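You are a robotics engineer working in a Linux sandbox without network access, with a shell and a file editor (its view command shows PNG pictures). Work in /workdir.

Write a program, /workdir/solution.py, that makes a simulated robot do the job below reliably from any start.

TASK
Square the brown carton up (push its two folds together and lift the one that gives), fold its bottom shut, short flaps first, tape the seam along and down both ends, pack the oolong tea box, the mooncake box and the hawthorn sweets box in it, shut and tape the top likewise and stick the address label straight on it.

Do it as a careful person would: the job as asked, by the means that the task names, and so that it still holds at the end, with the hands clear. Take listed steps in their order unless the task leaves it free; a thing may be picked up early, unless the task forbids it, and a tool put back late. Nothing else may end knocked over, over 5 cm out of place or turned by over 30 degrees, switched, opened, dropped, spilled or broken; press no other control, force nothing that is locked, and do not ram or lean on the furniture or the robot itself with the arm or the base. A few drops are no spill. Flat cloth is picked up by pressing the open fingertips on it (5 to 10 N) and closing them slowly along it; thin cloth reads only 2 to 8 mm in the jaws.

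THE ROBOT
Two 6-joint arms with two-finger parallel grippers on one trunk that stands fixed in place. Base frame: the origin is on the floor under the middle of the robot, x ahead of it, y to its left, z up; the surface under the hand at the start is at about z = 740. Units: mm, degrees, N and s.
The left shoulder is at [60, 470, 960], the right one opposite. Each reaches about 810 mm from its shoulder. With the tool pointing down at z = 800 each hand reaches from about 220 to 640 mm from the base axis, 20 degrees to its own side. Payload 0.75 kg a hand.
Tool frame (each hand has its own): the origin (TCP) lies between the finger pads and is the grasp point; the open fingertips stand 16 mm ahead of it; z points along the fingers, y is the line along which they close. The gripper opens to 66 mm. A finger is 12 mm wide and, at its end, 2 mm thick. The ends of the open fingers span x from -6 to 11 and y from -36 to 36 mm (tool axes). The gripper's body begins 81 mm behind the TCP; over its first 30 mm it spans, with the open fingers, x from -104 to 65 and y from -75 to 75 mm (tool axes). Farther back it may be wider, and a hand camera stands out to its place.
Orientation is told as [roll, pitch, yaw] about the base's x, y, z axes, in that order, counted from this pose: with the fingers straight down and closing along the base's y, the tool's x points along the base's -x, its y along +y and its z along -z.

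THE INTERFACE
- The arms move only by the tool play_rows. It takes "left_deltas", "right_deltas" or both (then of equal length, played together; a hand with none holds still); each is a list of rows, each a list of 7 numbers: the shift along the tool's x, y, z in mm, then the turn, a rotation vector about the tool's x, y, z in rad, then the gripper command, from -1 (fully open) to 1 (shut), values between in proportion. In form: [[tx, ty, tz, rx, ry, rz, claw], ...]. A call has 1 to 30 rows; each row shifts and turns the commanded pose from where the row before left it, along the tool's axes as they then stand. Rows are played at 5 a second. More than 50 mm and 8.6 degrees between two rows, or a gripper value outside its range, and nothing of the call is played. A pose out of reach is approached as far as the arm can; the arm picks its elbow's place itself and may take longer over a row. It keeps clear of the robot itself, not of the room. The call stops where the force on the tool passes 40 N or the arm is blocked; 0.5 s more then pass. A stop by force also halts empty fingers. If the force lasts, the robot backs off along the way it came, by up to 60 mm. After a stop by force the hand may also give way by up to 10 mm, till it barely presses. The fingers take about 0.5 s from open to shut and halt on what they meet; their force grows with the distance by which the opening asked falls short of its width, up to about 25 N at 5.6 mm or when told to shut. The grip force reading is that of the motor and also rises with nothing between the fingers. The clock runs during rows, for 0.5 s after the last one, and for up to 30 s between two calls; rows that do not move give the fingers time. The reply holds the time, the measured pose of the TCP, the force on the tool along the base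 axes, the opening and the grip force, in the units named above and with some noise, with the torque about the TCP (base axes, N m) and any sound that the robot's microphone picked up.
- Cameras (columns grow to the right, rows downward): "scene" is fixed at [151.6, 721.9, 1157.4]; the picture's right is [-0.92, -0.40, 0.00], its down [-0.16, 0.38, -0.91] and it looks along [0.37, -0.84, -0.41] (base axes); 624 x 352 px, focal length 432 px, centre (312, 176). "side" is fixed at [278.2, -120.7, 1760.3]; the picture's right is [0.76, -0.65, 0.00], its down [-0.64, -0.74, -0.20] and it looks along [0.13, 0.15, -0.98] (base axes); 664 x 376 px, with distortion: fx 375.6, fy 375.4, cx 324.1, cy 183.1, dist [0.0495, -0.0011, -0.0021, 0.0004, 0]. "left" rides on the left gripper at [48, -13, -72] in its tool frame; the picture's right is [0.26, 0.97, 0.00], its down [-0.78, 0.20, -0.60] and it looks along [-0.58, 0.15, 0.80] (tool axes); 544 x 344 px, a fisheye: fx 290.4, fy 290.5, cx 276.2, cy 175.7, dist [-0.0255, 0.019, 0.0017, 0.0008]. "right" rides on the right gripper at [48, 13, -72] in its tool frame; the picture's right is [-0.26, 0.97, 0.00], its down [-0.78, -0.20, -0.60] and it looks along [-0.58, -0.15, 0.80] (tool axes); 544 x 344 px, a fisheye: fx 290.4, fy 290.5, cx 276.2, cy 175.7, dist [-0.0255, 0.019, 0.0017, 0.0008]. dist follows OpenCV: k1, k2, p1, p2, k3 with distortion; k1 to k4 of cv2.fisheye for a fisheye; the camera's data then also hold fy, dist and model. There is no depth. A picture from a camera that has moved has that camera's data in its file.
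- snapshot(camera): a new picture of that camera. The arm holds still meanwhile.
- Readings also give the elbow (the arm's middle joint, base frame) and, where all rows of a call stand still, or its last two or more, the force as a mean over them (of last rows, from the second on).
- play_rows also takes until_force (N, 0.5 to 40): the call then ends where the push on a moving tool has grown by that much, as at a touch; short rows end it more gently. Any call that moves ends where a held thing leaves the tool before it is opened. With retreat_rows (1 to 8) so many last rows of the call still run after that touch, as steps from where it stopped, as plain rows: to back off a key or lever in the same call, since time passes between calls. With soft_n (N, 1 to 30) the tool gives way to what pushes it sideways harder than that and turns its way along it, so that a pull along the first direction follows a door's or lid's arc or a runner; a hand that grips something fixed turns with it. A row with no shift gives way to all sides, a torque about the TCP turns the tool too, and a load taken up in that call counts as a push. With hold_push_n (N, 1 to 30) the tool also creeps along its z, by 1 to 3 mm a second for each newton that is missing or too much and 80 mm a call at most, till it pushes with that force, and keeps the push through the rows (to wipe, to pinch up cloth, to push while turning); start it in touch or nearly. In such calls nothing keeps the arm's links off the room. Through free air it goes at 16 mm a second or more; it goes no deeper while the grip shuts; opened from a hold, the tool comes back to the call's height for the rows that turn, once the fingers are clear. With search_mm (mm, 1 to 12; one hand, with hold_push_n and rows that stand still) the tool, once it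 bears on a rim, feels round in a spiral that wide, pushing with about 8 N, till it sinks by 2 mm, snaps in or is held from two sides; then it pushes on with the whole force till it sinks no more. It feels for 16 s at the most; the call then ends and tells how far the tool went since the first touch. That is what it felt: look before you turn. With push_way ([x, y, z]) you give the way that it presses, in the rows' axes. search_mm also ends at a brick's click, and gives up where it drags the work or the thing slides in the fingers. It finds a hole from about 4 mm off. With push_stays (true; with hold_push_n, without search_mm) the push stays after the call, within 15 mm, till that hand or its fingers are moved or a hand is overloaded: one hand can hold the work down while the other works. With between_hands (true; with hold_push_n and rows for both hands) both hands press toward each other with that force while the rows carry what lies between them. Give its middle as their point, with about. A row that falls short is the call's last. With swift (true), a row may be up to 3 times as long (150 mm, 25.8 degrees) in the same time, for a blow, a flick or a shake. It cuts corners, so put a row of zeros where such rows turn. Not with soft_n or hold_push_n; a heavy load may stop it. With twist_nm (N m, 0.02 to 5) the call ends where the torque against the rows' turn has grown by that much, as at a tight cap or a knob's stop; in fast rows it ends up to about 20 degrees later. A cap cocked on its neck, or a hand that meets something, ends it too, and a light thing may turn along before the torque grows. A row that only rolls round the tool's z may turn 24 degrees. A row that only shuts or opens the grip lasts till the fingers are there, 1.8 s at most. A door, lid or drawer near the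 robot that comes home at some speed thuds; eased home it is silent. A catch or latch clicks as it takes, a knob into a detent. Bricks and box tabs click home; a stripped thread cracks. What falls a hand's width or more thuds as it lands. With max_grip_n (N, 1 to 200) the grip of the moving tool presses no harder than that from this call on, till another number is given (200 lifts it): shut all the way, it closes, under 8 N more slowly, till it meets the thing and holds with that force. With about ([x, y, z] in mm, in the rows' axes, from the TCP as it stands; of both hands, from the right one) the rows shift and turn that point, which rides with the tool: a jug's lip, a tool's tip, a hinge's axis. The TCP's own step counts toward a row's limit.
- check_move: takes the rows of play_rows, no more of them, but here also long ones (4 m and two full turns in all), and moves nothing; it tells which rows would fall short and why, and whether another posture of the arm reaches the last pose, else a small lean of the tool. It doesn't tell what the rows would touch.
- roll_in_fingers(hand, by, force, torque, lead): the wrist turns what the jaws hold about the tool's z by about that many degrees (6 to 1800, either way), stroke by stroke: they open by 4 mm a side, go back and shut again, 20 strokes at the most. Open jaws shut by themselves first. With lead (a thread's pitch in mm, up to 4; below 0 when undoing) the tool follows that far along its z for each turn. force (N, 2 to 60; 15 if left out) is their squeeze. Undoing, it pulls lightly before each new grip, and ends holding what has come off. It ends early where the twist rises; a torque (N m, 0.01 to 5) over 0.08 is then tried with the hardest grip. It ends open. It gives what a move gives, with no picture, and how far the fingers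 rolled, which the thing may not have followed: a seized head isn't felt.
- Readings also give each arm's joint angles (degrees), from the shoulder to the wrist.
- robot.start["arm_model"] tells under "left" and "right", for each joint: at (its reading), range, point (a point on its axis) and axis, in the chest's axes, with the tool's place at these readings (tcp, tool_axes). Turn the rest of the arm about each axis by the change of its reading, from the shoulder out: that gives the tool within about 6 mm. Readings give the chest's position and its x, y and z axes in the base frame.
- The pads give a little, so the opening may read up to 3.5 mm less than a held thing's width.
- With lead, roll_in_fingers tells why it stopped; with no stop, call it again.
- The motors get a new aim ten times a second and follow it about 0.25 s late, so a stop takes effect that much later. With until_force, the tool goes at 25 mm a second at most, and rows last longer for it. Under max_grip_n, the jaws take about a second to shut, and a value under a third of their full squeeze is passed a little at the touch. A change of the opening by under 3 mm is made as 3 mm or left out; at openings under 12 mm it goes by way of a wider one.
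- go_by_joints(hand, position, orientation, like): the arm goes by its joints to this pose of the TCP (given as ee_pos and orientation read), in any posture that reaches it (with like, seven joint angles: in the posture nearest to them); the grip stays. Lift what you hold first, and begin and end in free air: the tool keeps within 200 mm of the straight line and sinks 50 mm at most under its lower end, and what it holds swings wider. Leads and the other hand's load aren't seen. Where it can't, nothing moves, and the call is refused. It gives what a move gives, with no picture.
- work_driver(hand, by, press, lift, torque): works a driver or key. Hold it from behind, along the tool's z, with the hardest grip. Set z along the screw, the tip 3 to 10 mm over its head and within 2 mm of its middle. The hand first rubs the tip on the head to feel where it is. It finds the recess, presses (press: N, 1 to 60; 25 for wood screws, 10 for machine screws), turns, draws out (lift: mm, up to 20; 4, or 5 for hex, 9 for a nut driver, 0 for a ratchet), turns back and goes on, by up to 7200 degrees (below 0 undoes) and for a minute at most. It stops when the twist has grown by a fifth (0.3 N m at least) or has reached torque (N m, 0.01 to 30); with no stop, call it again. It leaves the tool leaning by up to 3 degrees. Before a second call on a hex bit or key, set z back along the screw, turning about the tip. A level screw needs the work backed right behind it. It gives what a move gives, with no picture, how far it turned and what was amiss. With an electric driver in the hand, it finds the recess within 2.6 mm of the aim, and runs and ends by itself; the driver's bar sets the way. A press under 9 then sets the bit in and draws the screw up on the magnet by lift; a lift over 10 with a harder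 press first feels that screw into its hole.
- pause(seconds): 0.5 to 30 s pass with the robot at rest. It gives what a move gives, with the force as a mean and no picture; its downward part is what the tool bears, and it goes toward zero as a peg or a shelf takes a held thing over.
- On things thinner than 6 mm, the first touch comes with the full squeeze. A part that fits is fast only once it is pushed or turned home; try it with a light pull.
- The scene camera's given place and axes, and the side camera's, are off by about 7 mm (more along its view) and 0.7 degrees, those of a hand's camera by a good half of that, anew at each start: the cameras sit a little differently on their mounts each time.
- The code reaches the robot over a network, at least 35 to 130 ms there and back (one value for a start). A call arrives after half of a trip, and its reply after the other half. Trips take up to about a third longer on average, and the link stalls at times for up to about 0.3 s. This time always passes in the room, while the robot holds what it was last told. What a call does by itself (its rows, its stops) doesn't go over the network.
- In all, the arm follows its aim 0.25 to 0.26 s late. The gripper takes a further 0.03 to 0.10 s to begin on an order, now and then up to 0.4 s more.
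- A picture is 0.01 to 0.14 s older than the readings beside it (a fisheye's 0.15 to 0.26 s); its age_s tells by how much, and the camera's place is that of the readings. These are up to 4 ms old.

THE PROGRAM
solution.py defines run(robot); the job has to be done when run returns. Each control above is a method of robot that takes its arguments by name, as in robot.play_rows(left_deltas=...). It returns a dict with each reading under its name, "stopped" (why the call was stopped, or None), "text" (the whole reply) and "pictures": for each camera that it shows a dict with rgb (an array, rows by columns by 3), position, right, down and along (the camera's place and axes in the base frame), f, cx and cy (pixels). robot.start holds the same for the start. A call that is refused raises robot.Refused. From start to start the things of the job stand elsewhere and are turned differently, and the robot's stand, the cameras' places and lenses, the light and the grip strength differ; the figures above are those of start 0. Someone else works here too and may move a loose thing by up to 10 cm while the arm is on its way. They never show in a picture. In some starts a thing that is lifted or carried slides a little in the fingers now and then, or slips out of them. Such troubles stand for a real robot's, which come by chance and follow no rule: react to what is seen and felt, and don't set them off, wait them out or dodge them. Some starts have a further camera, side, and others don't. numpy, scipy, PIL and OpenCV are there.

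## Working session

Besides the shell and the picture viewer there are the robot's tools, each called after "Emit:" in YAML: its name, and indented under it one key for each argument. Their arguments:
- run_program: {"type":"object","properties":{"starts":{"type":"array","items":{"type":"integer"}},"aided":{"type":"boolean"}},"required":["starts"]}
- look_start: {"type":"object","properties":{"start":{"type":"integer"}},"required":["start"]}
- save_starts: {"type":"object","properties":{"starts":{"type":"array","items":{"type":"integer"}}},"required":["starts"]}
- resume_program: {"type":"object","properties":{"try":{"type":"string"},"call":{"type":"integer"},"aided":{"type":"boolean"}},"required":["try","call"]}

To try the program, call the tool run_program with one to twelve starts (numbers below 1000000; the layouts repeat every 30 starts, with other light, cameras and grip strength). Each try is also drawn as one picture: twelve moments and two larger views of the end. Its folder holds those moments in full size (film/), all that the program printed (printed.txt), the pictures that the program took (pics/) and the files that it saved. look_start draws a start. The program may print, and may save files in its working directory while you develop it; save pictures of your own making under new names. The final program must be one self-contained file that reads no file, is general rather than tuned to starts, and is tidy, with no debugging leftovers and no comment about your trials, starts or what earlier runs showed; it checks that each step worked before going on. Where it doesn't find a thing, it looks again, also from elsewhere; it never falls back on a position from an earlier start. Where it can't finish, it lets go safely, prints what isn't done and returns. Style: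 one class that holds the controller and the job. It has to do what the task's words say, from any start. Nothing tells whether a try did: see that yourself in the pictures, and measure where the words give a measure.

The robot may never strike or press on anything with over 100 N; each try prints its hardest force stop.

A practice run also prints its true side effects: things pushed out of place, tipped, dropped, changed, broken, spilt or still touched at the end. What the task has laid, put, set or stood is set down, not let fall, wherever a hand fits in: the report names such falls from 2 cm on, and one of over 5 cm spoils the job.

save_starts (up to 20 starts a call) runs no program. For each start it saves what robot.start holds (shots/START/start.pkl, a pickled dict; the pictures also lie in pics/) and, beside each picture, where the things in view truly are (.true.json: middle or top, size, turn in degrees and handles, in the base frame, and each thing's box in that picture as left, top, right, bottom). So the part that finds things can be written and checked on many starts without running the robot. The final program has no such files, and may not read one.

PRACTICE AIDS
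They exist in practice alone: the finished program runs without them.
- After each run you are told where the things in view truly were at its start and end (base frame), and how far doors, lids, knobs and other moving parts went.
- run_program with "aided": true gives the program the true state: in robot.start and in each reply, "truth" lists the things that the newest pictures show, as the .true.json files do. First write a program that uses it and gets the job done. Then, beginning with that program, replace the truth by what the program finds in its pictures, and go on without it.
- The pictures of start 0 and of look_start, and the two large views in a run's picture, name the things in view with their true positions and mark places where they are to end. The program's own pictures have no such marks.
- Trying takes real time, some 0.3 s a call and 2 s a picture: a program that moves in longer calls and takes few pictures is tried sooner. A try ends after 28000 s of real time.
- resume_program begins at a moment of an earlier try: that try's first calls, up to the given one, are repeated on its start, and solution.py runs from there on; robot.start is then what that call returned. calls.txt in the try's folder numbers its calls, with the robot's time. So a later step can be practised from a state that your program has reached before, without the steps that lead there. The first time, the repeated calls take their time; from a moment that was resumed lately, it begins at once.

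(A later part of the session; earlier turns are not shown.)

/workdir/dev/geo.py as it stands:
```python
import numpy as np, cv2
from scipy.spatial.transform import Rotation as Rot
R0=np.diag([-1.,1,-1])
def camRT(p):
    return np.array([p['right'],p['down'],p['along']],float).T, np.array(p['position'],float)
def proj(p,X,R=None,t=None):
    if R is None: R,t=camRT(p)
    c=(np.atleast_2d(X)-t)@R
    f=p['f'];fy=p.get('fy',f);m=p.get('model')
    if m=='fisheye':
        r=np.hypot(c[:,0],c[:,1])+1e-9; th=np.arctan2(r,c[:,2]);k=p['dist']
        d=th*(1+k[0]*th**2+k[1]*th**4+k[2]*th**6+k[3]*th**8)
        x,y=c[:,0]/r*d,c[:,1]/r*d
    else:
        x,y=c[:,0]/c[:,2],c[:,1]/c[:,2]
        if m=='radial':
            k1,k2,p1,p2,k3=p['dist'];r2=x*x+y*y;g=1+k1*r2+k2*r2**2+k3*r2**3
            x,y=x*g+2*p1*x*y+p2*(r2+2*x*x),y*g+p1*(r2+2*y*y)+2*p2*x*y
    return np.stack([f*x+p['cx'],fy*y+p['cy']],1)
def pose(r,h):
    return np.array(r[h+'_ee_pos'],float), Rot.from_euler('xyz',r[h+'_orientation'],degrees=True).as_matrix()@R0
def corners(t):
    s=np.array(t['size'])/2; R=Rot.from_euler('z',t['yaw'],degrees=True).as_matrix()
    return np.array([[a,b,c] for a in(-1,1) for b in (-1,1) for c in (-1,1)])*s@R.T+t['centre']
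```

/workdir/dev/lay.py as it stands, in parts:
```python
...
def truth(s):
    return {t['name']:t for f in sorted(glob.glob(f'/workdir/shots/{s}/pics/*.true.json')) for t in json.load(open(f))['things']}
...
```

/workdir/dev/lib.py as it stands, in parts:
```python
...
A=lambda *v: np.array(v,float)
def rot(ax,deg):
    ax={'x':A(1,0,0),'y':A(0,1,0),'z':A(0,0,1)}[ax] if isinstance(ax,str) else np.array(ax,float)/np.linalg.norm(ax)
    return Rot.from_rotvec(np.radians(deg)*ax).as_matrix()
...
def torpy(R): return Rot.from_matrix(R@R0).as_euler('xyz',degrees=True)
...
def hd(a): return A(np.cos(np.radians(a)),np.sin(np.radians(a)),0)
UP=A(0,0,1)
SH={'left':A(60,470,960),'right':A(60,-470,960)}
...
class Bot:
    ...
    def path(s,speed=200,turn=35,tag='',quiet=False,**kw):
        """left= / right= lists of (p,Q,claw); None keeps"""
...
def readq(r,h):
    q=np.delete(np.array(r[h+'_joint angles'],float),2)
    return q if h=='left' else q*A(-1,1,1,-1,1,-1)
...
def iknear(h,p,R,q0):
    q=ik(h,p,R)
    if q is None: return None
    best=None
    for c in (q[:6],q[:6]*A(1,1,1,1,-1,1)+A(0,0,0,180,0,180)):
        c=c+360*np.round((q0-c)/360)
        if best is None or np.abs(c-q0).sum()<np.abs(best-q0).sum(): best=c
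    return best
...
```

Emit:
run_program:
  starts: [7,13,22]
  aided: true

```text
start 7: the program ran to its end; ended at 220 s after 137 calls; force stops 0; side effects: none; picture: runs/032_start7/film.png
truly, at the start (base frame, mm): brown carton middle [420.0, 109.0, 742.0], turned -88.0 degrees; oolong tea box middle [336.0, -268.0, 760.0], turned 60.0 degrees; brown carton inside top [375.0, 107.0, 813.0], turned -88.0 degrees; mooncake box middle [459.0, -354.0, 758.0], turned 76.0 degrees; hawthorn sweets box middle [320.0, -436.0, 756.0], turned -87.0 degrees; address label middle [651.0, -282.0, 815.0], turned -79.0 degrees; brown carton left bottom flap middle [336.0, 135.0, 748.0], turned to 0.0 degrees (shut 90.0, open 0.0); brown carton front bottom flap middle [334.0, 105.0, 742.0], turned to 0.0 degrees (shut 90.0, open 0.0); brown carton left wall middle [419.0, 139.0, 748.0], turned to 2.0 degrees (shut 90.0, open 0.0); brown carton back bottom flap middle [339.0, -35.0, 751.0], turned to 0.0 degrees (shut 90.0, open 0.0); brown carton back wall middle [426.0, -31.0, 751.0], turned to 178.0 degrees (shut 90.0, open 0.0); brown carton right bottom flap middle [345.0, -65.0, 744.0], turned to -0.0 degrees (shut 90.0, open 0.0); brown carton left top flap middle [501.0, 142.0, 748.0], turned to 0.0 degrees (shut 90.0, open 0.0); brown carton front top flap middle [506.0, 112.0, 742.0], turned to 0.0 degrees (shut 90.0, open 0.0); brown carton right wall middle [427.0, -62.0, 744.0], turned to 2.0 degrees (shut 90.0, open 0.0); brown carton back top flap middle [512.0, -28.0, 751.0], turned to 0.0 degrees (shut 90.0, open 0.0)
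truly, at the end (base frame, mm): brown carton middle [420.0, 109.0, 742.0], turned -88.0 degrees; oolong tea box middle [336.0, -268.0, 760.0], turned 60.0 degrees; brown carton inside top [375.0, 107.0, 813.0], turned -88.0 degrees; mooncake box middle [459.0, -354.0, 758.0], turned 76.0 degrees; hawthorn sweets box middle [320.0, -436.0, 756.0], turned -87.0 degrees; address label middle [651.0, -282.0, 815.0], turned -79.0 degrees; brown carton left bottom flap middle [336.0, 135.0, 748.0], turned to 0.0 degrees (shut 90.0, open 0.0); brown carton front bottom flap middle [334.0, 105.0, 742.0], turned to 0.0 degrees (shut 90.0, open 0.0); brown carton left wall middle [419.0, 139.0, 748.0], turned to 2.0 degrees (shut 90.0, open 0.0); brown carton back bottom flap middle [339.0, -35.0, 751.0], turned to 0.0 degrees (shut 90.0, open 0.0); brown carton back wall middle [426.0, -31.0, 751.0], turned to 178.0 degrees (shut 90.0, open 0.0); brown carton left top flap middle [501.0, 142.0, 748.0], turned to 0.0 degrees (shut 90.0, open 0.0); red tape gun middle [436.0, 356.0, 769.0], turned 12.0 degrees; brown carton front top flap middle [506.0, 112.0, 742.0], turned to 0.0 degrees (shut 90.0, open 0.0); brown carton back top flap middle [512.0, -28.0, 751.0], turned to 0.0 degrees (shut 90.0, open 0.0); label feeder middle [676.0, -277.0, 777.0], turned -79.0 degrees
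truly, parts that move: brown carton left bottom flap turns from 90 (shut) to 0 (open) degrees: 0 at the start, 0 to 0 on the way, 0 at the end; brown carton front bottom flap turns from 90 (shut) to 0 (open) degrees: 0 at the start, 0 to 0 on the way, 0 at the end; brown carton left wall turns from 90 (shut) to 0 (open) degrees: 2 at the start, 2 to 2 on the way, 2 at the end; brown carton back bottom flap turns from 90 (shut) to 0 (open) degrees: 0 at the start, 0 to 0 on the way, 0 at the end; brown carton back wall turns from 90 (shut) to 0 (open) degrees: 178 at the start, 178 to 178 on the way, 178 at the end; brown carton right bottom flap turns from 90 (shut) to 0 (open) degrees: -0 at the start, -0 to -0 on the way, -0 at the end; brown carton left top flap turns from 90 (shut) to 0 (open) degrees: 0 at the start, 0 to 0 on the way, 0 at the end; brown carton front top flap turns from 90 (shut) to 0 (open) degrees: 0 at the start, 0 to 0 on the way, 0 at the end
32

start 13: the program ran to its end; ended at 190 s after 133 calls; force stops 0; side effects: none; picture: runs/032_start13/film.png
truly, at the start (base frame, mm): brown carton middle [415.0, 170.0, 742.0], turned -90.0 degrees; oolong tea box middle [303.0, -147.0, 760.0], turned -143.0 degrees; brown carton inside top [370.0, 170.0, 813.0], turned -90.0 degrees; mooncake box middle [432.0, -288.0, 758.0], turned 20.0 degrees; hawthorn sweets box middle [292.0, -296.0, 756.0], turned 145.0 degrees; address label middle [550.0, -230.0, 815.0], turned -90.0 degrees; brown carton left wall middle [415.0, 200.0, 748.0], turned to 2.0 degrees (shut 90.0, open 0.0); brown carton left bottom flap middle [333.0, 200.0, 748.0], turned to 0.0 degrees (shut 90.0, open 0.0); brown carton front bottom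 flap middle [329.0, 170.0, 742.0], turned to 0.0 degrees (shut 90.0, open 0.0); brown carton back wall middle [415.0, 30.0, 751.0], turned to 178.0 degrees (shut 90.0, open 0.0); brown carton left top flap middle [497.0, 200.0, 748.0], turned to 0.0 degrees (shut 90.0, open 0.0); brown carton front top flap middle [501.0, 170.0, 742.0], turned to 0.0 degrees (shut 90.0, open 0.0); brown carton back bottom flap middle [329.0, 30.0, 751.0], turned to 0.0 degrees (shut 90.0, open 0.0); brown carton back top flap middle [501.0, 30.0, 751.0], turned to 0.0 degrees (shut 90.0, open 0.0); brown carton right bottom flap middle [333.0, 0.0, 744.0], turned to -0.0 degrees (shut 90.0, open 0.0); red tape gun middle [444.0, 434.0, 769.0], turned 10.0 degrees
truly, at the end (base frame, mm): brown carton middle [415.0, 170.0, 742.0], turned -90.0 degrees; oolong tea box middle [303.0, -147.0, 760.0], turned -143.0 degrees; brown carton inside top [370.0, 170.0, 813.0], turned -90.0 degrees; mooncake box middle [432.0, -288.0, 758.0], turned 20.0 degrees; hawthorn sweets box middle [292.0, -296.0, 756.0], turned 145.0 degrees; address label middle [550.0, -230.0, 815.0], turned -90.0 degrees; brown carton back wall middle [415.0, 30.0, 751.0], turned to 178.0 degrees (shut 90.0, open 0.0); brown carton back bottom flap middle [329.0, 30.0, 751.0], turned to 0.0 degrees (shut 90.0, open 0.0); brown carton back top flap middle [501.0, 30.0, 751.0], turned to 0.0 degrees (shut 90.0, open 0.0); brown carton left top flap middle [497.0, 200.0, 748.0], turned to 0.0 degrees (shut 90.0, open 0.0); brown carton left wall middle [415.0, 200.0, 748.0], turned to 2.0 degrees (shut 90.0, open 0.0); brown carton front top flap middle [501.0, 170.0, 742.0], turned to 0.0 degrees (shut 90.0, open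 0.0); brown carton front bottom flap middle [329.0, 170.0, 742.0], turned to 0.0 degrees (shut 90.0, open 0.0); brown carton left bottom flap middle [333.0, 200.0, 748.0], turned to 0.0 degrees (shut 90.0, open 0.0); label feeder middle [576.0, -230.0, 777.0], turned -90.0 degrees; red tape gun middle [444.0, 434.0, 769.0], turned 10.0 degrees
truly, parts that move: brown carton left wall turns from 90 (shut) to 0 (open) degrees: 2 at the start, 2 to 2 on the way, 2 at the end; brown carton left bottom flap turns from 90 (shut) to 0 (open) degrees: 0 at the start, 0 to 0 on the way, 0 at the end; brown carton front bottom flap turns from 90 (shut) to 0 (open) degrees: 0 at the start, 0 to 0 on the way, 0 at the end; brown carton back wall turns from 90 (shut) to 0 (open) degrees: 178 at the start, 178 to 178 on the way, 178 at the end; brown carton left top flap turns from 90 (shut) to 0 (open) degrees: 0 at the start, 0 to 0 on the way, 0 at the end; brown carton front top flap turns from 90 (shut) to 0 (open) degrees: 0 at the start, 0 to 0 on the way, 0 at the end; brown carton back bottom flap turns from 90 (shut) to 0 (open) degrees: 0 at the start, 0 to 0 on the way, 0 at the end; brown carton back top flap turns from 90 (shut) to 0 (open) degrees: 0 at the start, 0 to 0 on the way, 0 at the end
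32

start 22: the program ran to its end; ended at 243 s after 140 calls; force stops 0; side effects: none; picture: runs/032_start22/film.png
truly, at the start (base frame, mm): brown carton middle [451.0, 111.0, 742.0], turned -78.0 degrees; oolong tea box middle [377.0, -229.0, 760.0], turned -12.0 degrees; brown carton inside top [407.0, 102.0, 813.0], turned -78.0 degrees; mooncake box middle [465.0, -383.0, 758.0], turned -125.0 degrees; hawthorn sweets box middle [314.0, -371.0, 756.0], turned -27.0 degrees; address label middle [616.0, -223.0, 815.0], turned -67.0 degrees; brown carton left bottom flap middle [364.0, 124.0, 748.0], turned to 0.0 degrees (shut 90.0, open 0.0); brown carton front bottom flap middle [366.0, 94.0, 742.0], turned to 0.0 degrees (shut 90.0, open 0.0); brown carton left wall middle [445.0, 141.0, 748.0], turned to 2.0 degrees (shut 90.0, open 0.0); brown carton back bottom flap middle [394.0, -43.0, 751.0], turned to 0.0 degrees (shut 90.0, open 0.0); brown carton back wall middle [479.0, -26.0, 751.0], turned to 178.0 degrees (shut 90.0, open 0.0); brown carton right bottom flap middle [404.0, -72.0, 744.0], turned to -0.0 degrees (shut 90.0, open 0.0); brown carton left top flap middle [526.0, 157.0, 748.0], turned to 0.0 degrees (shut 90.0, open 0.0); brown carton front top flap middle [536.0, 129.0, 742.0], turned to 0.0 degrees (shut 90.0, open 0.0); brown carton right wall middle [485.0, -55.0, 744.0], turned to 2.0 degrees (shut 90.0, open 0.0); brown carton back top flap middle [564.0, -8.0, 751.0], turned to 0.0 degrees (shut 90.0, open 0.0)
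truly, at the end (base frame, mm): brown carton middle [451.0, 111.0, 742.0], turned -78.0 degrees; oolong tea box middle [377.0, -229.0, 760.0], turned -12.0 degrees; brown carton inside top [407.0, 102.0, 813.0], turned -78.0 degrees; mooncake box middle [465.0, -383.0, 758.0], turned -125.0 degrees; hawthorn sweets box middle [314.0, -371.0, 756.0], turned -27.0 degrees; address label middle [616.0, -223.0, 815.0], turned -67.0 degrees; brown carton left bottom flap middle [364.0, 124.0, 748.0], turned to 0.0 degrees (shut 90.0, open 0.0); brown carton front bottom flap middle [366.0, 94.0, 742.0], turned to 0.0 degrees (shut 90.0, open 0.0); brown carton left wall middle [445.0, 141.0, 748.0], turned to 2.0 degrees (shut 90.0, open 0.0); brown carton back bottom flap middle [394.0, -43.0, 751.0], turned to 0.0 degrees (shut 90.0, open 0.0); brown carton left top flap middle [526.0, 157.0, 748.0], turned to 0.0 degrees (shut 90.0, open 0.0); brown carton back wall middle [479.0, -26.0, 751.0], turned to 178.0 degrees (shut 90.0, open 0.0); brown carton front top flap middle [536.0, 129.0, 742.0], turned to 0.0 degrees (shut 90.0, open 0.0); red tape gun middle [518.0, 416.0, 769.0], turned 21.0 degrees; brown carton back top flap middle [564.0, -8.0, 751.0], turned to 0.0 degrees (shut 90.0, open 0.0); label feeder middle [640.0, -213.0, 777.0], turned -67.0 degrees
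truly, parts that move: brown carton left bottom flap turns from 90 (shut) to 0 (open) degrees: 0 at the start, 0 to 0 on the way, 0 at the end; brown carton front bottom flap turns from 90 (shut) to 0 (open) degrees: 0 at the start, 0 to 0 on the way, 0 at the end; brown carton left wall turns from 90 (shut) to 0 (open) degrees: 2 at the start, 2 to 2 on the way, 2 at the end; brown carton back bottom flap turns from 90 (shut) to 0 (open) degrees: 0 at the start, 0 to 0 on the way, 0 at the end; brown carton back wall turns from 90 (shut) to 0 (open) degrees: 178 at the start, 178 to 178 on the way, 178 at the end; brown carton right bottom flap turns from 90 (shut) to 0 (open) degrees: -0 at the start, -0 to -0 on the way, -0 at the end; brown carton left top flap turns from 90 (shut) to 0 (open) degrees: 0 at the start, 0 to 0 on the way, 0 at the end; brown carton front top flap turns from 90 (shut) to 0 (open) degrees: 0 at the start, 0 to 0 on the way, 0 at the end
32
```

```bash
cd /workdir; cat >> dev/lib.py <<'E'
def axes(h,q):
    """points and axes (world) of the six joints, for positive change of my q"""
    a=np.radians(90-q[1]-11.31); Z=rot('z',-q[0]); F=Z@rot('y',q[2]+q[1]-90)
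    e=SH[h]+305.94*Z@A(np.cos(a),0,np.sin(a)); w=e+300*F[:,0]; G=F@rot('x',-q[3]); M=G@rot('y',q[4])
    return np.array([SH[h],SH[h],e,w,w,w]),np.array([-UP,Z[:,1],Z[:,1],-F[:,0],G[:,1],-M[:,0]])
def jac(h,q,p):
    P,X=axes(h,q); return np.vstack([np.cross(X,p-P).T/1000,X.T])
E
cat > /tmp/t.py <<'E'
import sys; sys.path.insert(0,'/workdir/dev')
from lib import *
np.set_printoptions(precision=2)
for s in (7,13,22):
  d=pickle.load(open(f'/workdir/runs/032_start{s}/data.pkl','rb'))
  print(s,d['start']['chest position'],d['start']['chest axes'])
  for h in SH:
    DQ=[];T=[];G=[];E=[];S=[];prev=None
    for x in d['D']:
        r=x['r']; q=readq(r,h); qc=iknear(h,*x['cmd'][h],q); p,Q=pose(r,h); qm=iknear(h,p,Q,q)
        E.append(qm-q); DQ.append(qc-qm)
        T.append(-jac(h,q,p).T@np.r_[r[h+'_mean force'],r[h+'_wrist_torque']])
        P,X=axes(h,q); S.append(np.sign(qc-prev) if prev is not None else 0*q); prev=qc
        G.append([jac(h,q,c).T@A(0,0,-1,0,0,0)*m for c,m in ((P[2],A(1,1,0,0,0,0)),(P[3],A(1,1,1,0,0,0)),(p-130*Q[:,2],1))])
    DQ,T,G,E,S=map(np.array,(DQ,T,G,E,S))
    print(h,'ik-read',E.mean(0),E.std(0))
    for j in range(6):
        M=np.c_[T[:,j],np.ones(len(T))]; c=np.linalg.lstsq(M,DQ[:,j],rcond=None)[0]
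        M2=np.c_[S[:,j],np.ones(len(T))]; c2=np.linalg.lstsq(M2[1:],DQ[1:,j],rcond=None)[0]
        print('  q',j,'deg/Nm %.2f off %.2f res %.2f'%(c[0],c[1],(DQ[:,j]-M@c).std()),'| by sign: %.2f off %.2f res %.2f'%(c2[0],c2[1],(DQ[1:,j]-M2[1:]@c2).std()))
E
python3 /tmp/t.py
```

```text
7 [-0.0, 0.1, 960.0] [[1.0, 0.0, 0.0], [0.0, 1.0, 0.0], [0.0, 0.0, 1.0]]
left ik-read [-0.03 -0.1   0.09  0.    0.01  0.03] [0.04 0.04 0.05 0.06 0.06 0.06]
  q 0 deg/Nm 0.23 off 0.36 res 0.25 | by sign: 0.06 off 0.36 res 0.27
  q 1 deg/Nm 0.40 off 0.18 res 0.82 | by sign: 0.73 off 0.07 res 0.37
  q 2 deg/Nm 0.37 off -0.23 res 0.32 | by sign: 0.42 off -0.28 res 0.24
  q 3 deg/Nm -0.45 off -0.40 res 0.39 | by sign: 0.15 off -0.41 res 0.38
  q 4 deg/Nm -0.31 off -0.28 res 0.44 | by sign: 0.14 off -0.31 res 0.47
  q 5 deg/Nm -3.68 off 0.41 res 0.43 | by sign: 0.19 off 0.37 res 0.41
right ik-read [ 0.01 -0.1   0.1   0.01  0.   -0.05] [0.05 0.04 0.06 0.07 0.06 0.1 ]
  q 0 deg/Nm 0.12 off 0.22 res 0.20 | by sign: 0.10 off 0.24 res 0.18
  q 1 deg/Nm 0.93 off -0.07 res 0.75 | by sign: 0.84 off -0.40 res 0.30
  q 2 deg/Nm 0.21 off 0.17 res 0.34 | by sign: 0.31 off 0.13 res 0.31
  q 3 deg/Nm -0.16 off -0.42 res 0.43 | by sign: 0.01 off -0.39 res 0.42
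  q 4 deg/Nm -0.16 off -0.08 res 0.37 | by sign: 0.19 off -0.05 res 0.34
  q 5 deg/Nm -0.17 off 0.36 res 0.48 | by sign: 0.09 off 0.36 res 0.47
13 [0.0, 0.0, 959.9] [[1.0, 0.0, 0.0], [0.0, 1.0, 0.0], [0.0, 0.0, 1.0]]
left ik-read [-0.02 -0.1   0.08 -0.02  0.01  0.05] [0.04 0.05 0.07 0.06 0.07 0.05]
  q 0 deg/Nm 0.04 off 0.03 res 0.23 | by sign: 0.05 off 0.04 res 0.22
  q 1 deg/Nm 1.09 off 0.17 res 0.78 | by sign: 0.76 off -0.09 res 0.42
  q 2 deg/Nm 0.24 off -0.14 res 0.32 | by sign: 0.29 off -0.16 res 0.30
  q 3 deg/Nm 0.08 off -0.32 res 0.32 | by sign: -0.04 off -0.34 res 0.30
  q 4 deg/Nm -0.19 off -0.08 res 0.27 | by sign: 0.14 off -0.10 res 0.28
  q 5 deg/Nm 1.06 off 0.10 res 0.41 | by sign: 0.13 off 0.13 res 0.37
right ik-read [ 0.03 -0.12  0.12  0.   -0.01 -0.02] [0.05 0.05 0.06 0.09 0.06 0.09]
  q 0 deg/Nm 0.12 off -0.15 res 0.19 | by sign: 0.13 off -0.14 res 0.16
  q 1 deg/Nm 1.16 off -0.07 res 0.54 | by sign: 0.75 off -0.35 res 0.23
  q 2 deg/Nm 0.33 off -0.04 res 0.23 | by sign: 0.30 off -0.04 res 0.16
  q 3 deg/Nm -0.15 off 0.22 res 0.29 | by sign: 0.10 off 0.25 res 0.28
  q 4 deg/Nm -0.16 off -0.21 res 0.23 | by sign: 0.09 off -0.21 res 0.23
  q 5 deg/Nm 5.68 off -0.30 res 0.38 | by sign: 0.24 off -0.30 res 0.37
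22 [-0.1, -0.0, 959.8] [[1.0, 0.0, 0.0], [0.0, 1.0, 0.0], [0.0, 0.0, 1.0]]
left ik-read [-0.02 -0.12  0.1  -0.01 -0.01  0.04] [0.05 0.05 0.04 0.09 0.07 0.08]
  q 0 deg/Nm 0.31 off 0.33 res 0.31 | by sign: 0.01 off 0.37 res 0.33
  q 1 deg/Nm 1.01 off 0.04 res 0.65 | by sign: 0.75 off -0.04 res 0.35
  q 2 deg/Nm 0.42 off -0.19 res 0.32 | by sign: 0.40 off -0.25 res 0.28
  q 3 deg/Nm -0.18 off -0.43 res 0.50 | by sign: 0.12 off -0.45 res 0.48
  q 4 deg/Nm -0.43 off -0.39 res 0.45 | by sign: 0.13 off -0.35 res 0.49
  q 5 deg/Nm 0.97 off 0.61 res 0.56 | by sign: 0.12 off 0.65 res 0.53
right ik-read [ 0.01 -0.11  0.09 -0.03  0.02 -0.02] [0.04 0.04 0.06 0.1  0.07 0.1 ]
  q 0 deg/Nm 0.01 off 0.06 res 0.19 | by sign: 0.11 off 0.07 res 0.16
  q 1 deg/Nm 0.37 off -0.17 res 0.84 | by sign: 0.84 off -0.27 res 0.21
  q 2 deg/Nm 0.23 off -0.07 res 0.29 | by sign: 0.31 off -0.10 res 0.25
  q 3 deg/Nm -0.06 off -0.33 res 0.69 | by sign: 0.02 off -0.32 res 0.70
  q 4 deg/Nm -0.12 off -0.13 res 0.35 | by sign: 0.23 off -0.09 res 0.29
  q 5 deg/Nm 9.19 off 0.16 res 0.66 | by sign: 0.20 off 0.20 res 0.70
```

```bash
cd /workdir; cat > /tmp/t.py <<'E'
import sys; sys.path.insert(0,'/workdir/dev')
from lib import *
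np.set_printoptions(precision=2)
for s in (7,13,22):
  d=pickle.load(open(f'/workdir/runs/032_start{s}/data.pkl','rb'))
  for h in SH:
    p0,Q0=pose(d['start'],h); T=[];G=[];qs=[];S=[];prev=None
    for x in d['D']:
        r=x['r']; q=readq(r,h); p,Q=pose(r,h); qs.append(iknear(h,p,Q,q)); qc=iknear(h,*x['cmd'][h],q)
        T.append(-jac(h,q,p).T@np.r_[r[h+'_mean force'],r[h+'_wrist_torque']])
        S.append(np.sign(qc-prev) if prev is not None else 0*q); prev=qc
    T,qs,S=map(np.array,(T,qs,S))
    def dq(v):
        R=Rot.from_rotvec(np.radians(v[:3])).as_matrix()
        return np.array([iknear(h,p0+v[3:6]+R@(x['cmd'][h][0]-p0),R@x['cmd'][h][1],q)-q for x,q in zip(d['D'],qs)])
    f=least_squares(lambda v:(dq(v)-T*v[6:12]-v[12:18]*A(0,1,1,0,0,0)).ravel(),np.zeros(18),loss='soft_l1',f_scale=.2); v=f.x
    print(s,h,'rpy0',torpy(Q0),'fix',v[:6],'deg/Nm',v[6:12],'off',v[13:15],'res',f.fun.reshape(-1,6).std(0))
    D=dq(v); print('    |dq|',np.abs(D).mean(0),'|T|',np.abs(T).mean(0),'sign',(D*S).mean(0),'Tsign',(T*S).mean(0))
    if s==13 and h=='right': print(np.c_[S[:,1],D[:,1],T[:,1],qs[:,1],S[:,2],D[:,2],T[:,2]][:14])
E
python3 /tmp/t.py
```

```text
7 left rpy0 [ 0.6  0.4 -0.1] fix [-0.58 -0.19  0.02 -0.66  1.21  4.6 ] deg/Nm [ 0.1   0.53  0.32 -0.05 -0.14  1.46] off [-0.22  0.05] res [0.2  0.8  0.31 0.36 0.37 0.41]
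    |dq| [0.16 0.76 0.42 0.25 0.3  0.29] |T| [0.4  0.39 1.13 0.16 0.69 0.02] sign [0.14 0.72 0.36 0.16 0.12 0.22] Tsign [ 0.06  0.13  1.07 -0.03 -0.31  0.01]
7 right rpy0 [-0.2  0.6  0.1] fix [-0.01 -0.64 -0.03  1.46  1.67  3.82] deg/Nm [ 0.16  0.98  0.31 -0.07 -0.31  0.98] off [-0.19 -0.47] res [0.17 0.72 0.3  0.26 0.27 0.34]
    |dq| [0.15 0.73 0.6  0.23 0.3  0.26] |T| [0.41 0.43 1.19 0.19 0.63 0.02] sign [0.07 0.71 0.44 0.11 0.25 0.06] Tsign [ 0.24  0.19  1.15 -0.05 -0.51  0.01]
13 left rpy0 [ 0.5  0.6 -0.1] fix [-0.61 -0.65  0.09  0.61 -0.89  6.49] deg/Nm [ 0.09  1.19  0.29  0.15 -0.18  1.56] off [-0.32 -0.26] res [0.17 0.78 0.24 0.18 0.23 0.33]
    |dq| [0.15 0.83 0.39 0.14 0.21 0.24] |T| [0.4  0.31 1.05 0.16 0.67 0.03] sign [0.1  0.68 0.34 0.11 0.16 0.17] Tsign [ 0.1   0.1   0.99 -0.03 -0.5   0.01]
13 right rpy0 [-0.5  0.3  0.1] fix [ 0.29 -0.09  0.02  0.49 -0.68  0.72] deg/Nm [ 0.07  1.3   0.37 -0.13 -0.1   5.33] off [-0.07 -0.07] res [0.18 0.53 0.21 0.2  0.22 0.31]
    |dq| [0.16 0.79 0.33 0.15 0.19 0.29] |T| [0.47 0.48 0.78 0.17 0.52 0.03] sign [0.1  0.77 0.31 0.07 0.04 0.22] Tsign [ 0.26  0.4   0.74 -0.06 -0.32  0.01]
[[  0.     0.41  -0.51  44.37   0.    -0.58  -1.18]
 [ -1.    -1.02  -0.59   7.2    1.     0.09   0.7 ]
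 [ -1.    -0.72  -0.67  -9.37   1.     0.28   0.4 ]
 [ -1.    -0.56  -1.04 -18.31  -1.    -0.43  -0.95]
 [  1.     0.43  -0.23 -10.17  -1.    -0.11  -1.14]
 [  1.     0.33   0.36  28.58  -1.    -0.37  -0.61]
 [ -1.    -0.72  -0.32 -17.35   1.     0.25   0.69]
 [  1.    -0.01  -0.21  31.22  -1.     0.07  -1.08]
 [ -1.    -1.34  -0.11   0.95   1.     0.05   1.25]
 [  1.     0.61   0.69  13.8    1.     0.28   0.66]
 [ -1.    -0.92  -0.63  -2.3   -1.    -0.31   0.03]
 [  1.     0.41   0.23  18.87  -1.    -0.44  -0.93]
 [ -1.    -1.2   -0.38  -3.78   1.     0.28   0.96]
 [  1.     0.48   0.12  25.61  -1.    -0.22  -0.84]]
22 left rpy0 [0.7 0.5 0. ] fix [-0.8  -0.77 -0.17  0.38  0.72  7.53] deg/Nm [ 0.11  1.04  0.36 -0.1  -0.1  -0.44] off [-0.62 -0.27] res [0.19 0.52 0.28 0.33 0.25 0.44]
    |dq| [0.16 0.87 0.41 0.25 0.21 0.36] |T| [0.29 0.48 0.83 0.16 0.43 0.03] sign [0.05 0.78 0.31 0.2  0.16 0.23] Tsign [ 0.08  0.37  0.81 -0.02 -0.11  0.  ]
22 right rpy0 [-0.3  0.4  0. ] fix [ 0.39 -1.    0.05 -0.58 -0.42  5.6 ] deg/Nm [ 0.06  0.89  0.24 -0.05 -0.05  4.24] off [-0.69 -0.1 ] res [0.2  0.87 0.28 0.3  0.24 0.4 ]
    |dq| [0.16 0.99 0.34 0.21 0.23 0.33] |T| [0.44 0.45 1.11 0.16 0.69 0.02] sign [0.14 0.75 0.32 0.13 0.12 0.25] Tsign [ 0.11  0.13  1.07 -0.07 -0.51  0.01]
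```

```bash
cd /workdir
cat > /tmp/t.py <<'E'
import sys; sys.path.insert(0,'/workdir/dev')
from lib import *
from lay import truth
def samp(p,X):
    R,t=camRT(p)
    if ((X-t)@R)[2]<30: return None
    u=proj(p,X)[0].round().astype(int); H,W=p['rgb'].shape[:2]
    if not(3<u[0]<W-3 and 3<u[1]<H-3): return None
    c=np.median(p['rgb'][u[1]-2:u[1]+3,u[0]-2:u[0]+3].reshape(-1,3),0)
    return c
S={}
for s in range(30):
    st=pickle.load(open(f'/workdir/shots/{s}/start.pkl','rb')); T=truth(s)
    for cam,p in st['pictures'].items():
        L=np.log(p['rgb']+4.); a=L[...,0]-L[...,1]; b=L[...,2]-L[...,1]
        m=(a<-.12)&(a>-.5)&(L[...,1]>4)
        if m.sum()<2000: print('few',s,cam); continue
        ref=A(np.median(a[m]),np.median(b[m]),np.median(L[...,1][m])); S.setdefault('table',[]).append(ref)
        if cam in SH: continue
        for n,t in T.items():
            if n in('oolong tea box','mooncake box','hawthorn sweets box','address label','brown carton back wall','label feeder','red tape gun'):
                X=A(*t['centre'])
                if 'box' in n: X=X+UP*t['size'][2]/2+hd(t['yaw'])*t['size'][0]*.3
                if 'feeder' in n: X=X+UP*37+hd(t['yaw'])*50
                P=[(n,X)] if 'gun' not in n else [('handle',A(*t['handles'][0])+UP*15),('roll',X+hd(t['yaw'])*81+hd(t['yaw']+90)*8+UP*25)]
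                for k,X in P:
                    c=samp(p,X)
                    if c is not None: l=np.log(c+4); S.setdefault(k,[]).append(A(l[0]-l[1],l[2]-l[1],l[1])-ref)
np.set_printoptions(precision=2)
for k,v in S.items(): v=np.array(v); print(k.ljust(24),len(v),*[np.percentile(v[:,i],[0 if k=='table' else 20,50,100 if k=='table' else 80]) for i in range(3)])
E
python3 /tmp/t.py; python3 - <<'E'
import pickle,cv2,numpy as np
R=[]
for s in (7,13,22):
    d=pickle.load(open(f'/workdir/runs/032_start{s}/data.pkl','rb'))
    R.append(np.hstack([cv2.resize(d['D'][i]['pics'][h]['rgb'][...,::-1],None,fx=.7,fy=.7) for i,h in((3,'left'),(9,'left'),(3,'right'),(9,'right'))]))
cv2.imwrite('/workdir/v/m.png',np.vstack(R)); print({k:v for k,v in d['D'][0]['pics']['left'].items() if k!='rgb'})
E
```

```text
few 23 scene
few 25 right
table                    118 [-0.36 -0.17 -0.13] [-0.41 -0.18  0.06] [4.36 4.64 5.16]
oolong tea box           59 [-0.33 -0.18 -0.01] [-0.19 -0.13  0.  ] [-0.3  -0.14 -0.07]
mooncake box             59 [0.64 0.9  1.1 ] [-0.07 -0.01  0.04] [-0.75 -0.57 -0.33]
hawthorn sweets box      59 [0.24 0.41 0.44] [-0.93 -0.7  -0.19] [-0.15  0.13  0.21]
address label            59 [0.17 0.18 0.19] [0.1  0.11 0.12] [0.3  0.52 0.6 ]
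label feeder             31 [0.09 0.12 0.17] [0.08 0.12 0.18] [-0.73 -0.32  0.05]
brown carton back wall   59 [0.38 0.38 0.39] [-0.21 -0.2  -0.19] [-0.15 -0.08 -0.02]
handle                   17 [0.21 1.08 1.16] [-0.02  0.04  0.09] [-0.93 -0.67 -0.51]
roll                     17 [0.32 0.56 0.58] [-0.49 -0.43 -0.05] [-0.43 -0.1  -0.05]
{'position': array([ 412. ,  389.9, 1009.1]), 'right': array([-0.9279, -0.291 ,  0.2328]), 'down': array([-0.3723,  0.6954, -0.6147]), 'along': array([ 0.017 , -0.6571, -0.7537]), 'f': 290.4, 'cx': 276.2, 'cy': 175.7, 'fy': 290.5, 'dist': array([-0.0255,  0.019 ,  0.0017,  0.0008]), 'model': 'fisheye', 'age_s': 0.157}
```

View /workdir/v/m.png

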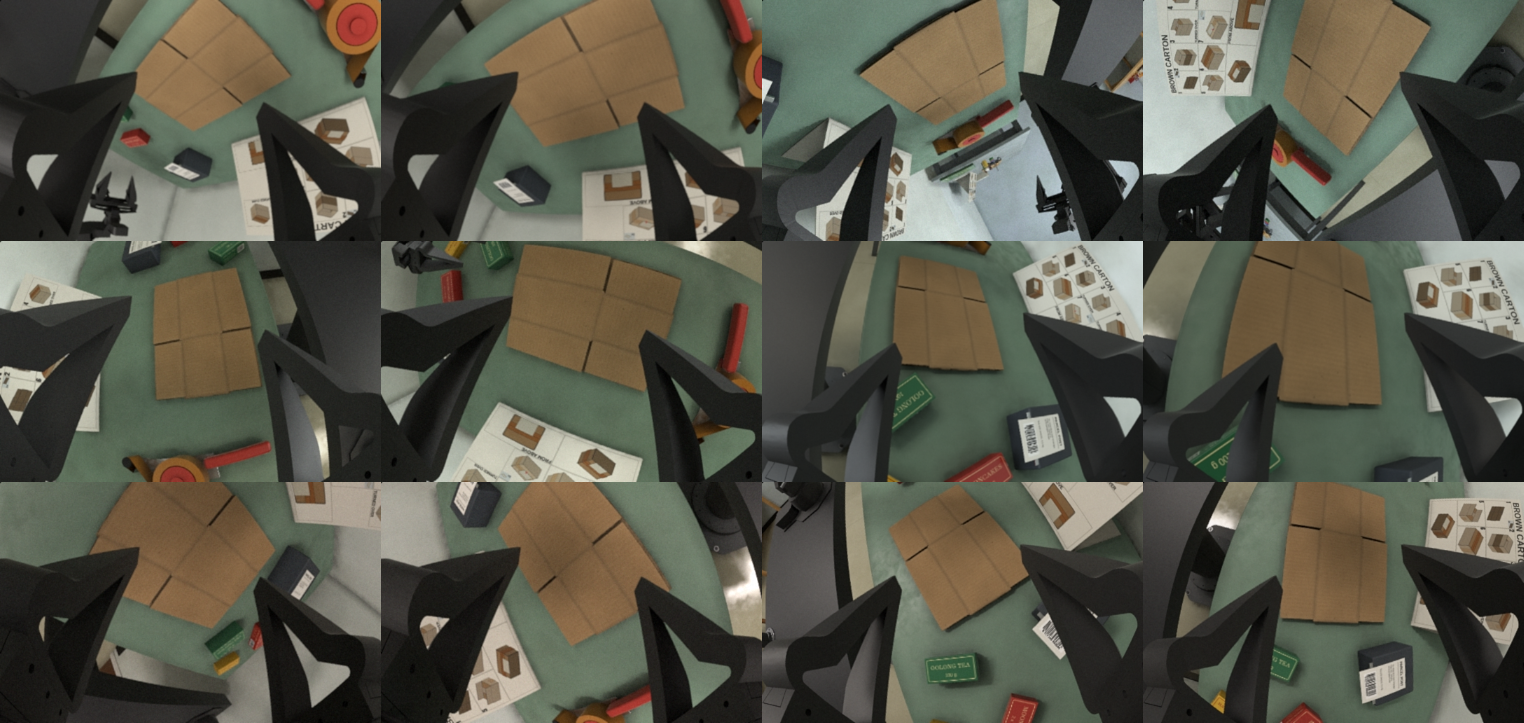

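```bash
cd /workdir; cat > dev/pnp.py <<'E'
import sys; sys.path.insert(0,'/workdir/dev')
from lib import *
from scipy.ndimage import map_coordinates, gaussian_filter1d
def flatquads():
    zl=lambda x:746+(x+100)*6/140
    R=lambda x0,x1,y,z:[[x0,-y,z(x0)],[x1,-y,z(x1)],[x1,y,z(x1)],[x0,y,z(x0)]]
    return np.array([R(-100,40,47,zl),R(-96.5,36.5,117,zl),R(40,240,51,lambda x:752),R(43.5,236.5,121,lambda x:752),R(-96.5,96.5,121,lambda x:743),R(-100,100,51,lambda x:743)],float)
def truepose(T):
    loc={'':(0,0),' left wall':(-30,0),' back wall':(140,0),' right wall':(170,0)}
    for w,x,y in(('left',-30,82),('right',170,82),('front',0,86),('back',140,86)): loc[f' {w} top flap']=(x,y); loc[f' {w} bottom flap']=(x,-y)
    P=np.array([(*v,*T['brown carton'+k]['centre'][:2]) for k,v in loc.items() if 'brown carton'+k in T])
    return least_squares(lambda v:(P[:,:2]@rot('z',v[2])[:2,:2].T+v[:2]-P[:,2:]).ravel(),[400,100,T['brown carton']['yaw']]).x
def feat(p):
    f=p['rgb'].astype(np.float32); L=np.log(f+4); a=L[...,0]-L[...,1]; m=(a<-.12)&(a>-.5)&(L[...,1]>4)
    return f[...,0]-f[...,1]*np.exp(np.median(a[m])+.2), a-np.median(a[m]), f[...,1]
def samples(p,quads,R,t):
    H,W=p['rgb'].shape[:2]; ts=np.linspace(0,1,25)[:-1]+1/48
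    a=quads; b=np.roll(quads,-1,1); X=(a[:,:,None]*(1-ts[:,None])+b[:,:,None]*ts[:,None]); T=np.broadcast_to((b-a)[:,:,None],X.shape)
    u=proj(p,X.reshape(-1,3),R,t); d=proj(p,(X+T*1e-3).reshape(-1,3),R,t)-u; n=np.c_[d[:,1],-d[:,0]]; n/=np.linalg.norm(n,axis=1)[:,None]
    mask=np.zeros((H*2,W*2),np.uint8); U=u.reshape(len(quads),-1,2); c=proj(p,quads.mean(1),R,t)
    for k in U: cv2.fillPoly(mask,[np.int32(k*2*16)],1,8,4)
    n*=np.sign(((U-c[:,None]).reshape(-1,2)*n).sum(1))[:,None]
    ok=(u[:,0]>4)&(u[:,0]<W-5)&(u[:,1]>4)&(u[:,1]<H-5)
    for s in (.9,4): ok&=map_coordinates(mask,(2*(u+n*s))[:,::-1].T,order=0)==0
    return X.reshape(-1,3)[ok],u[ok],n[ok]
def search(F,u,n,reach):
    s=np.arange(-reach-6,reach+6.1,.5); P=u[:,None]+n[:,None]*s[:,None]
    f,a,g=[map_coordinates(k,P[...,::-1].transpose(2,0,1),order=1,cval=np.nan) for k in F]
    gr=-gaussian_filter1d(np.nan_to_num(f),2,axis=1,order=1); ins=np.roll((a>.29)&(a<.5)&(g>40),7,1); out=np.roll((a<.1)&(g>25),-11,1)
    gr=np.where(ins&out,gr,0); gr[:,:12]=0; gr[:,-12:]=0
    i=gr.argmax(1); r=np.arange(len(i)); return s[i],gr[r,i]>1.2
def pnp(p,quads,R0,t0,prior=(5,15)):
    F=feat(p); v=np.zeros(6); cam=lambda v:(Rot.from_rotvec(np.radians(v[:3])).as_matrix()@R0,t0+v[3:])
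    for reach in (40,20,8,4,3):
        X,u,n=samples(p,quads,*cam(v)); o,ok=search(F,u,n,reach); X,n,tg=X[ok],n[ok],(u+n*o[:,None])[ok]
        if len(X)<30: return None
        f=least_squares(lambda v:np.r_[((proj(p,X,*cam(v))-tg)*n).sum(1)/1.5,v[:3]/prior[0],v[3:]/prior[1]],v,loss='cauchy',f_scale=max(.5,reach/6)); v=f.x
    return (*cam(v),len(X),f.fun[:-6].std()*1.5,np.sqrt(np.diag(np.linalg.inv(f.jac.T@f.jac))),X,n,tg)
if __name__=='__main__':
  out={}
  for s in (7,13,22):
    d=pickle.load(open(f'/workdir/runs/032_start{s}/data.pkl','rb')); v=truepose(d['truth']); quads=flatquads()@rot('z',v[2]).T+A(*v[:2],0)
    for h in SH:
        for i,x in enumerate(d['D']):
            p=x['pics'][h]; R0,t0=camRT(p); o=pnp(p,quads,R0,t0)
            if o is None: continue
            R,t,n,rms,sd=o[:5]; P,Q=pose(x['r'],h); dR=R@R0.T
            out.setdefault((s,h),[]).append(dict(i=i,q=readq(x['r'],h),qc=iknear(h,*x['cmd'][h],readq(x['r'],h)),P=P,Q=Q,p={k:v for k,v in p.items() if k!='rgb'},X=o[5],n=o[6],tg=o[7],rms=rms,dR=dR,t=t))
            if s==7 and i<10: print(s,h[0],n,'%.2f'%rms,'rot(tool)',Q.T@np.degrees(Rot.from_matrix(dR).as_rotvec()),'tcp',t+dR@(P-t0)-P,'sd',sd[:3].max().round(1),'q',readq(x['r'],h).round())
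  pickle.dump(out,open('/tmp/pnp.pkl','wb'))
E
time python3 dev/pnp.py
```

```text
7 l 183 0.36 rot(tool) [1.1 0.9 1.3] tcp [-1.1 -1.2  2.2] sd 0.7 q [ 16.  33.  44.  42. 115.  22.]
7 l 159 0.33 rot(tool) [-0.3  2.   0. ] tcp [3.2 1.1 0.6] sd 1.5 q [ 25.  12.  90.  38.  63. 110.]
7 l 169 0.33 rot(tool) [-0.1  1.9  0.2] tcp [-0.5  1.9  0.3] sd 1.0 q [ 28.   6.  86.  31.  66. 122.]
7 l 177 0.30 rot(tool) [ 0.9 -0.5 -0.1] tcp [-4.1 -2.5 -0.6] sd 0.6 q [ 31. -13. 112.  17.  69. -36.]
7 l 188 0.34 rot(tool) [ 0.7 -0.8  0.3] tcp [-4.6 -1.9 -1.3] sd 0.6 q [ 19. -12. 102.  20.  83. -52.]
7 l 176 0.46 rot(tool) [ 1.1  0.5 -1.1] tcp [9.4 1.1 6.2] sd 1.1 q [ 44.   7. 144. 156.  34. -29.]
7 l 190 0.25 rot(tool) [1.2 1.9 0.5] tcp [4.8 0.8 2.4] sd 0.5 q [-12. -34. 151.  76.  70.  50.]
7 l 190 0.40 rot(tool) [0.4 1.6 0.2] tcp [ 2.2 -1.3  3. ] sd 0.6 q [26.  6. 99. 43. 58. 89.]
7 l 153 0.26 rot(tool) [ 0.4 -0.1 -0.8] tcp [-0.   5.1 -3. ] sd 0.5 q [ 60.  -5. 118. -34.  42. -69.]
7 l 172 0.31 rot(tool) [ 1.4  0.4 -0.1] tcp [-3.5 -2.2  0.5] sd 0.5 q [46. 10. 89. 10. 73.  2.]
7 r 138 0.32 rot(tool) [1.5 0.1 0.1] tcp [-0.4  3.7 -4.3] sd 0.8 q [-39.  15.  78. -27.  74. -35.]
7 r 145 0.42 rot(tool) [ 1.3 -0.1 -0.3] tcp [ 1.1  6.6 -2.6] sd 1.1 q [-47.  -2. 119. -46.  26. -70.]
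7 r 154 0.29 rot(tool) [ 1.3 -0.5  0. ] tcp [ 1.1  5.8 -4.8] sd 1.1 q [-29.   1.  95. -42.  66. -69.]
7 r 191 0.51 rot(tool) [-0.7  1.2  0.2] tcp [-2.   4.2 -4. ] sd 0.5 q [-13.  20.  93. -40.  76.  82.]
7 r 190 0.48 rot(tool) [-1.3  0.6  0.1] tcp [-1.9  6.  -4.9] sd 0.6 q [-13.  20.  74. -30.  83. 123.]
7 r 123 0.43 rot(tool) [ 0.6  1.1 -0.8] tcp [ 0.2  8.3 -0.5] sd 0.5 q [ -46.   15.  130. -148.   27.   -4.]
7 r 139 0.46 rot(tool) [ 0.5  1.3 -0.1] tcp [-2.3  3.3 -3.7] sd 0.5 q [-33.  22.  94. -39.  60.  34.]
7 r 182 0.27 rot(tool) [ 0.3 -0.8 -0.7] tcp [ 2.6  5.2 -5.7] sd 0.5 q [ -46.  -26.  129.  -20.   26. -144.]
7 r 164 0.40 rot(tool) [0.4 1.5 0.3] tcp [-1.2  3.4 -4.2] sd 0.6 q [-27.  18.  74. -26.  89.  42.]
7 r 135 0.38 rot(tool) [ 0.4  1.  -0.3] tcp [ 5.2  1.1 -2.7] sd 0.4 q [-73.  -0. 111.  39.  52.  37.]
real	0m5.760s
user	0m5.685s
sys	0m0.252s
```

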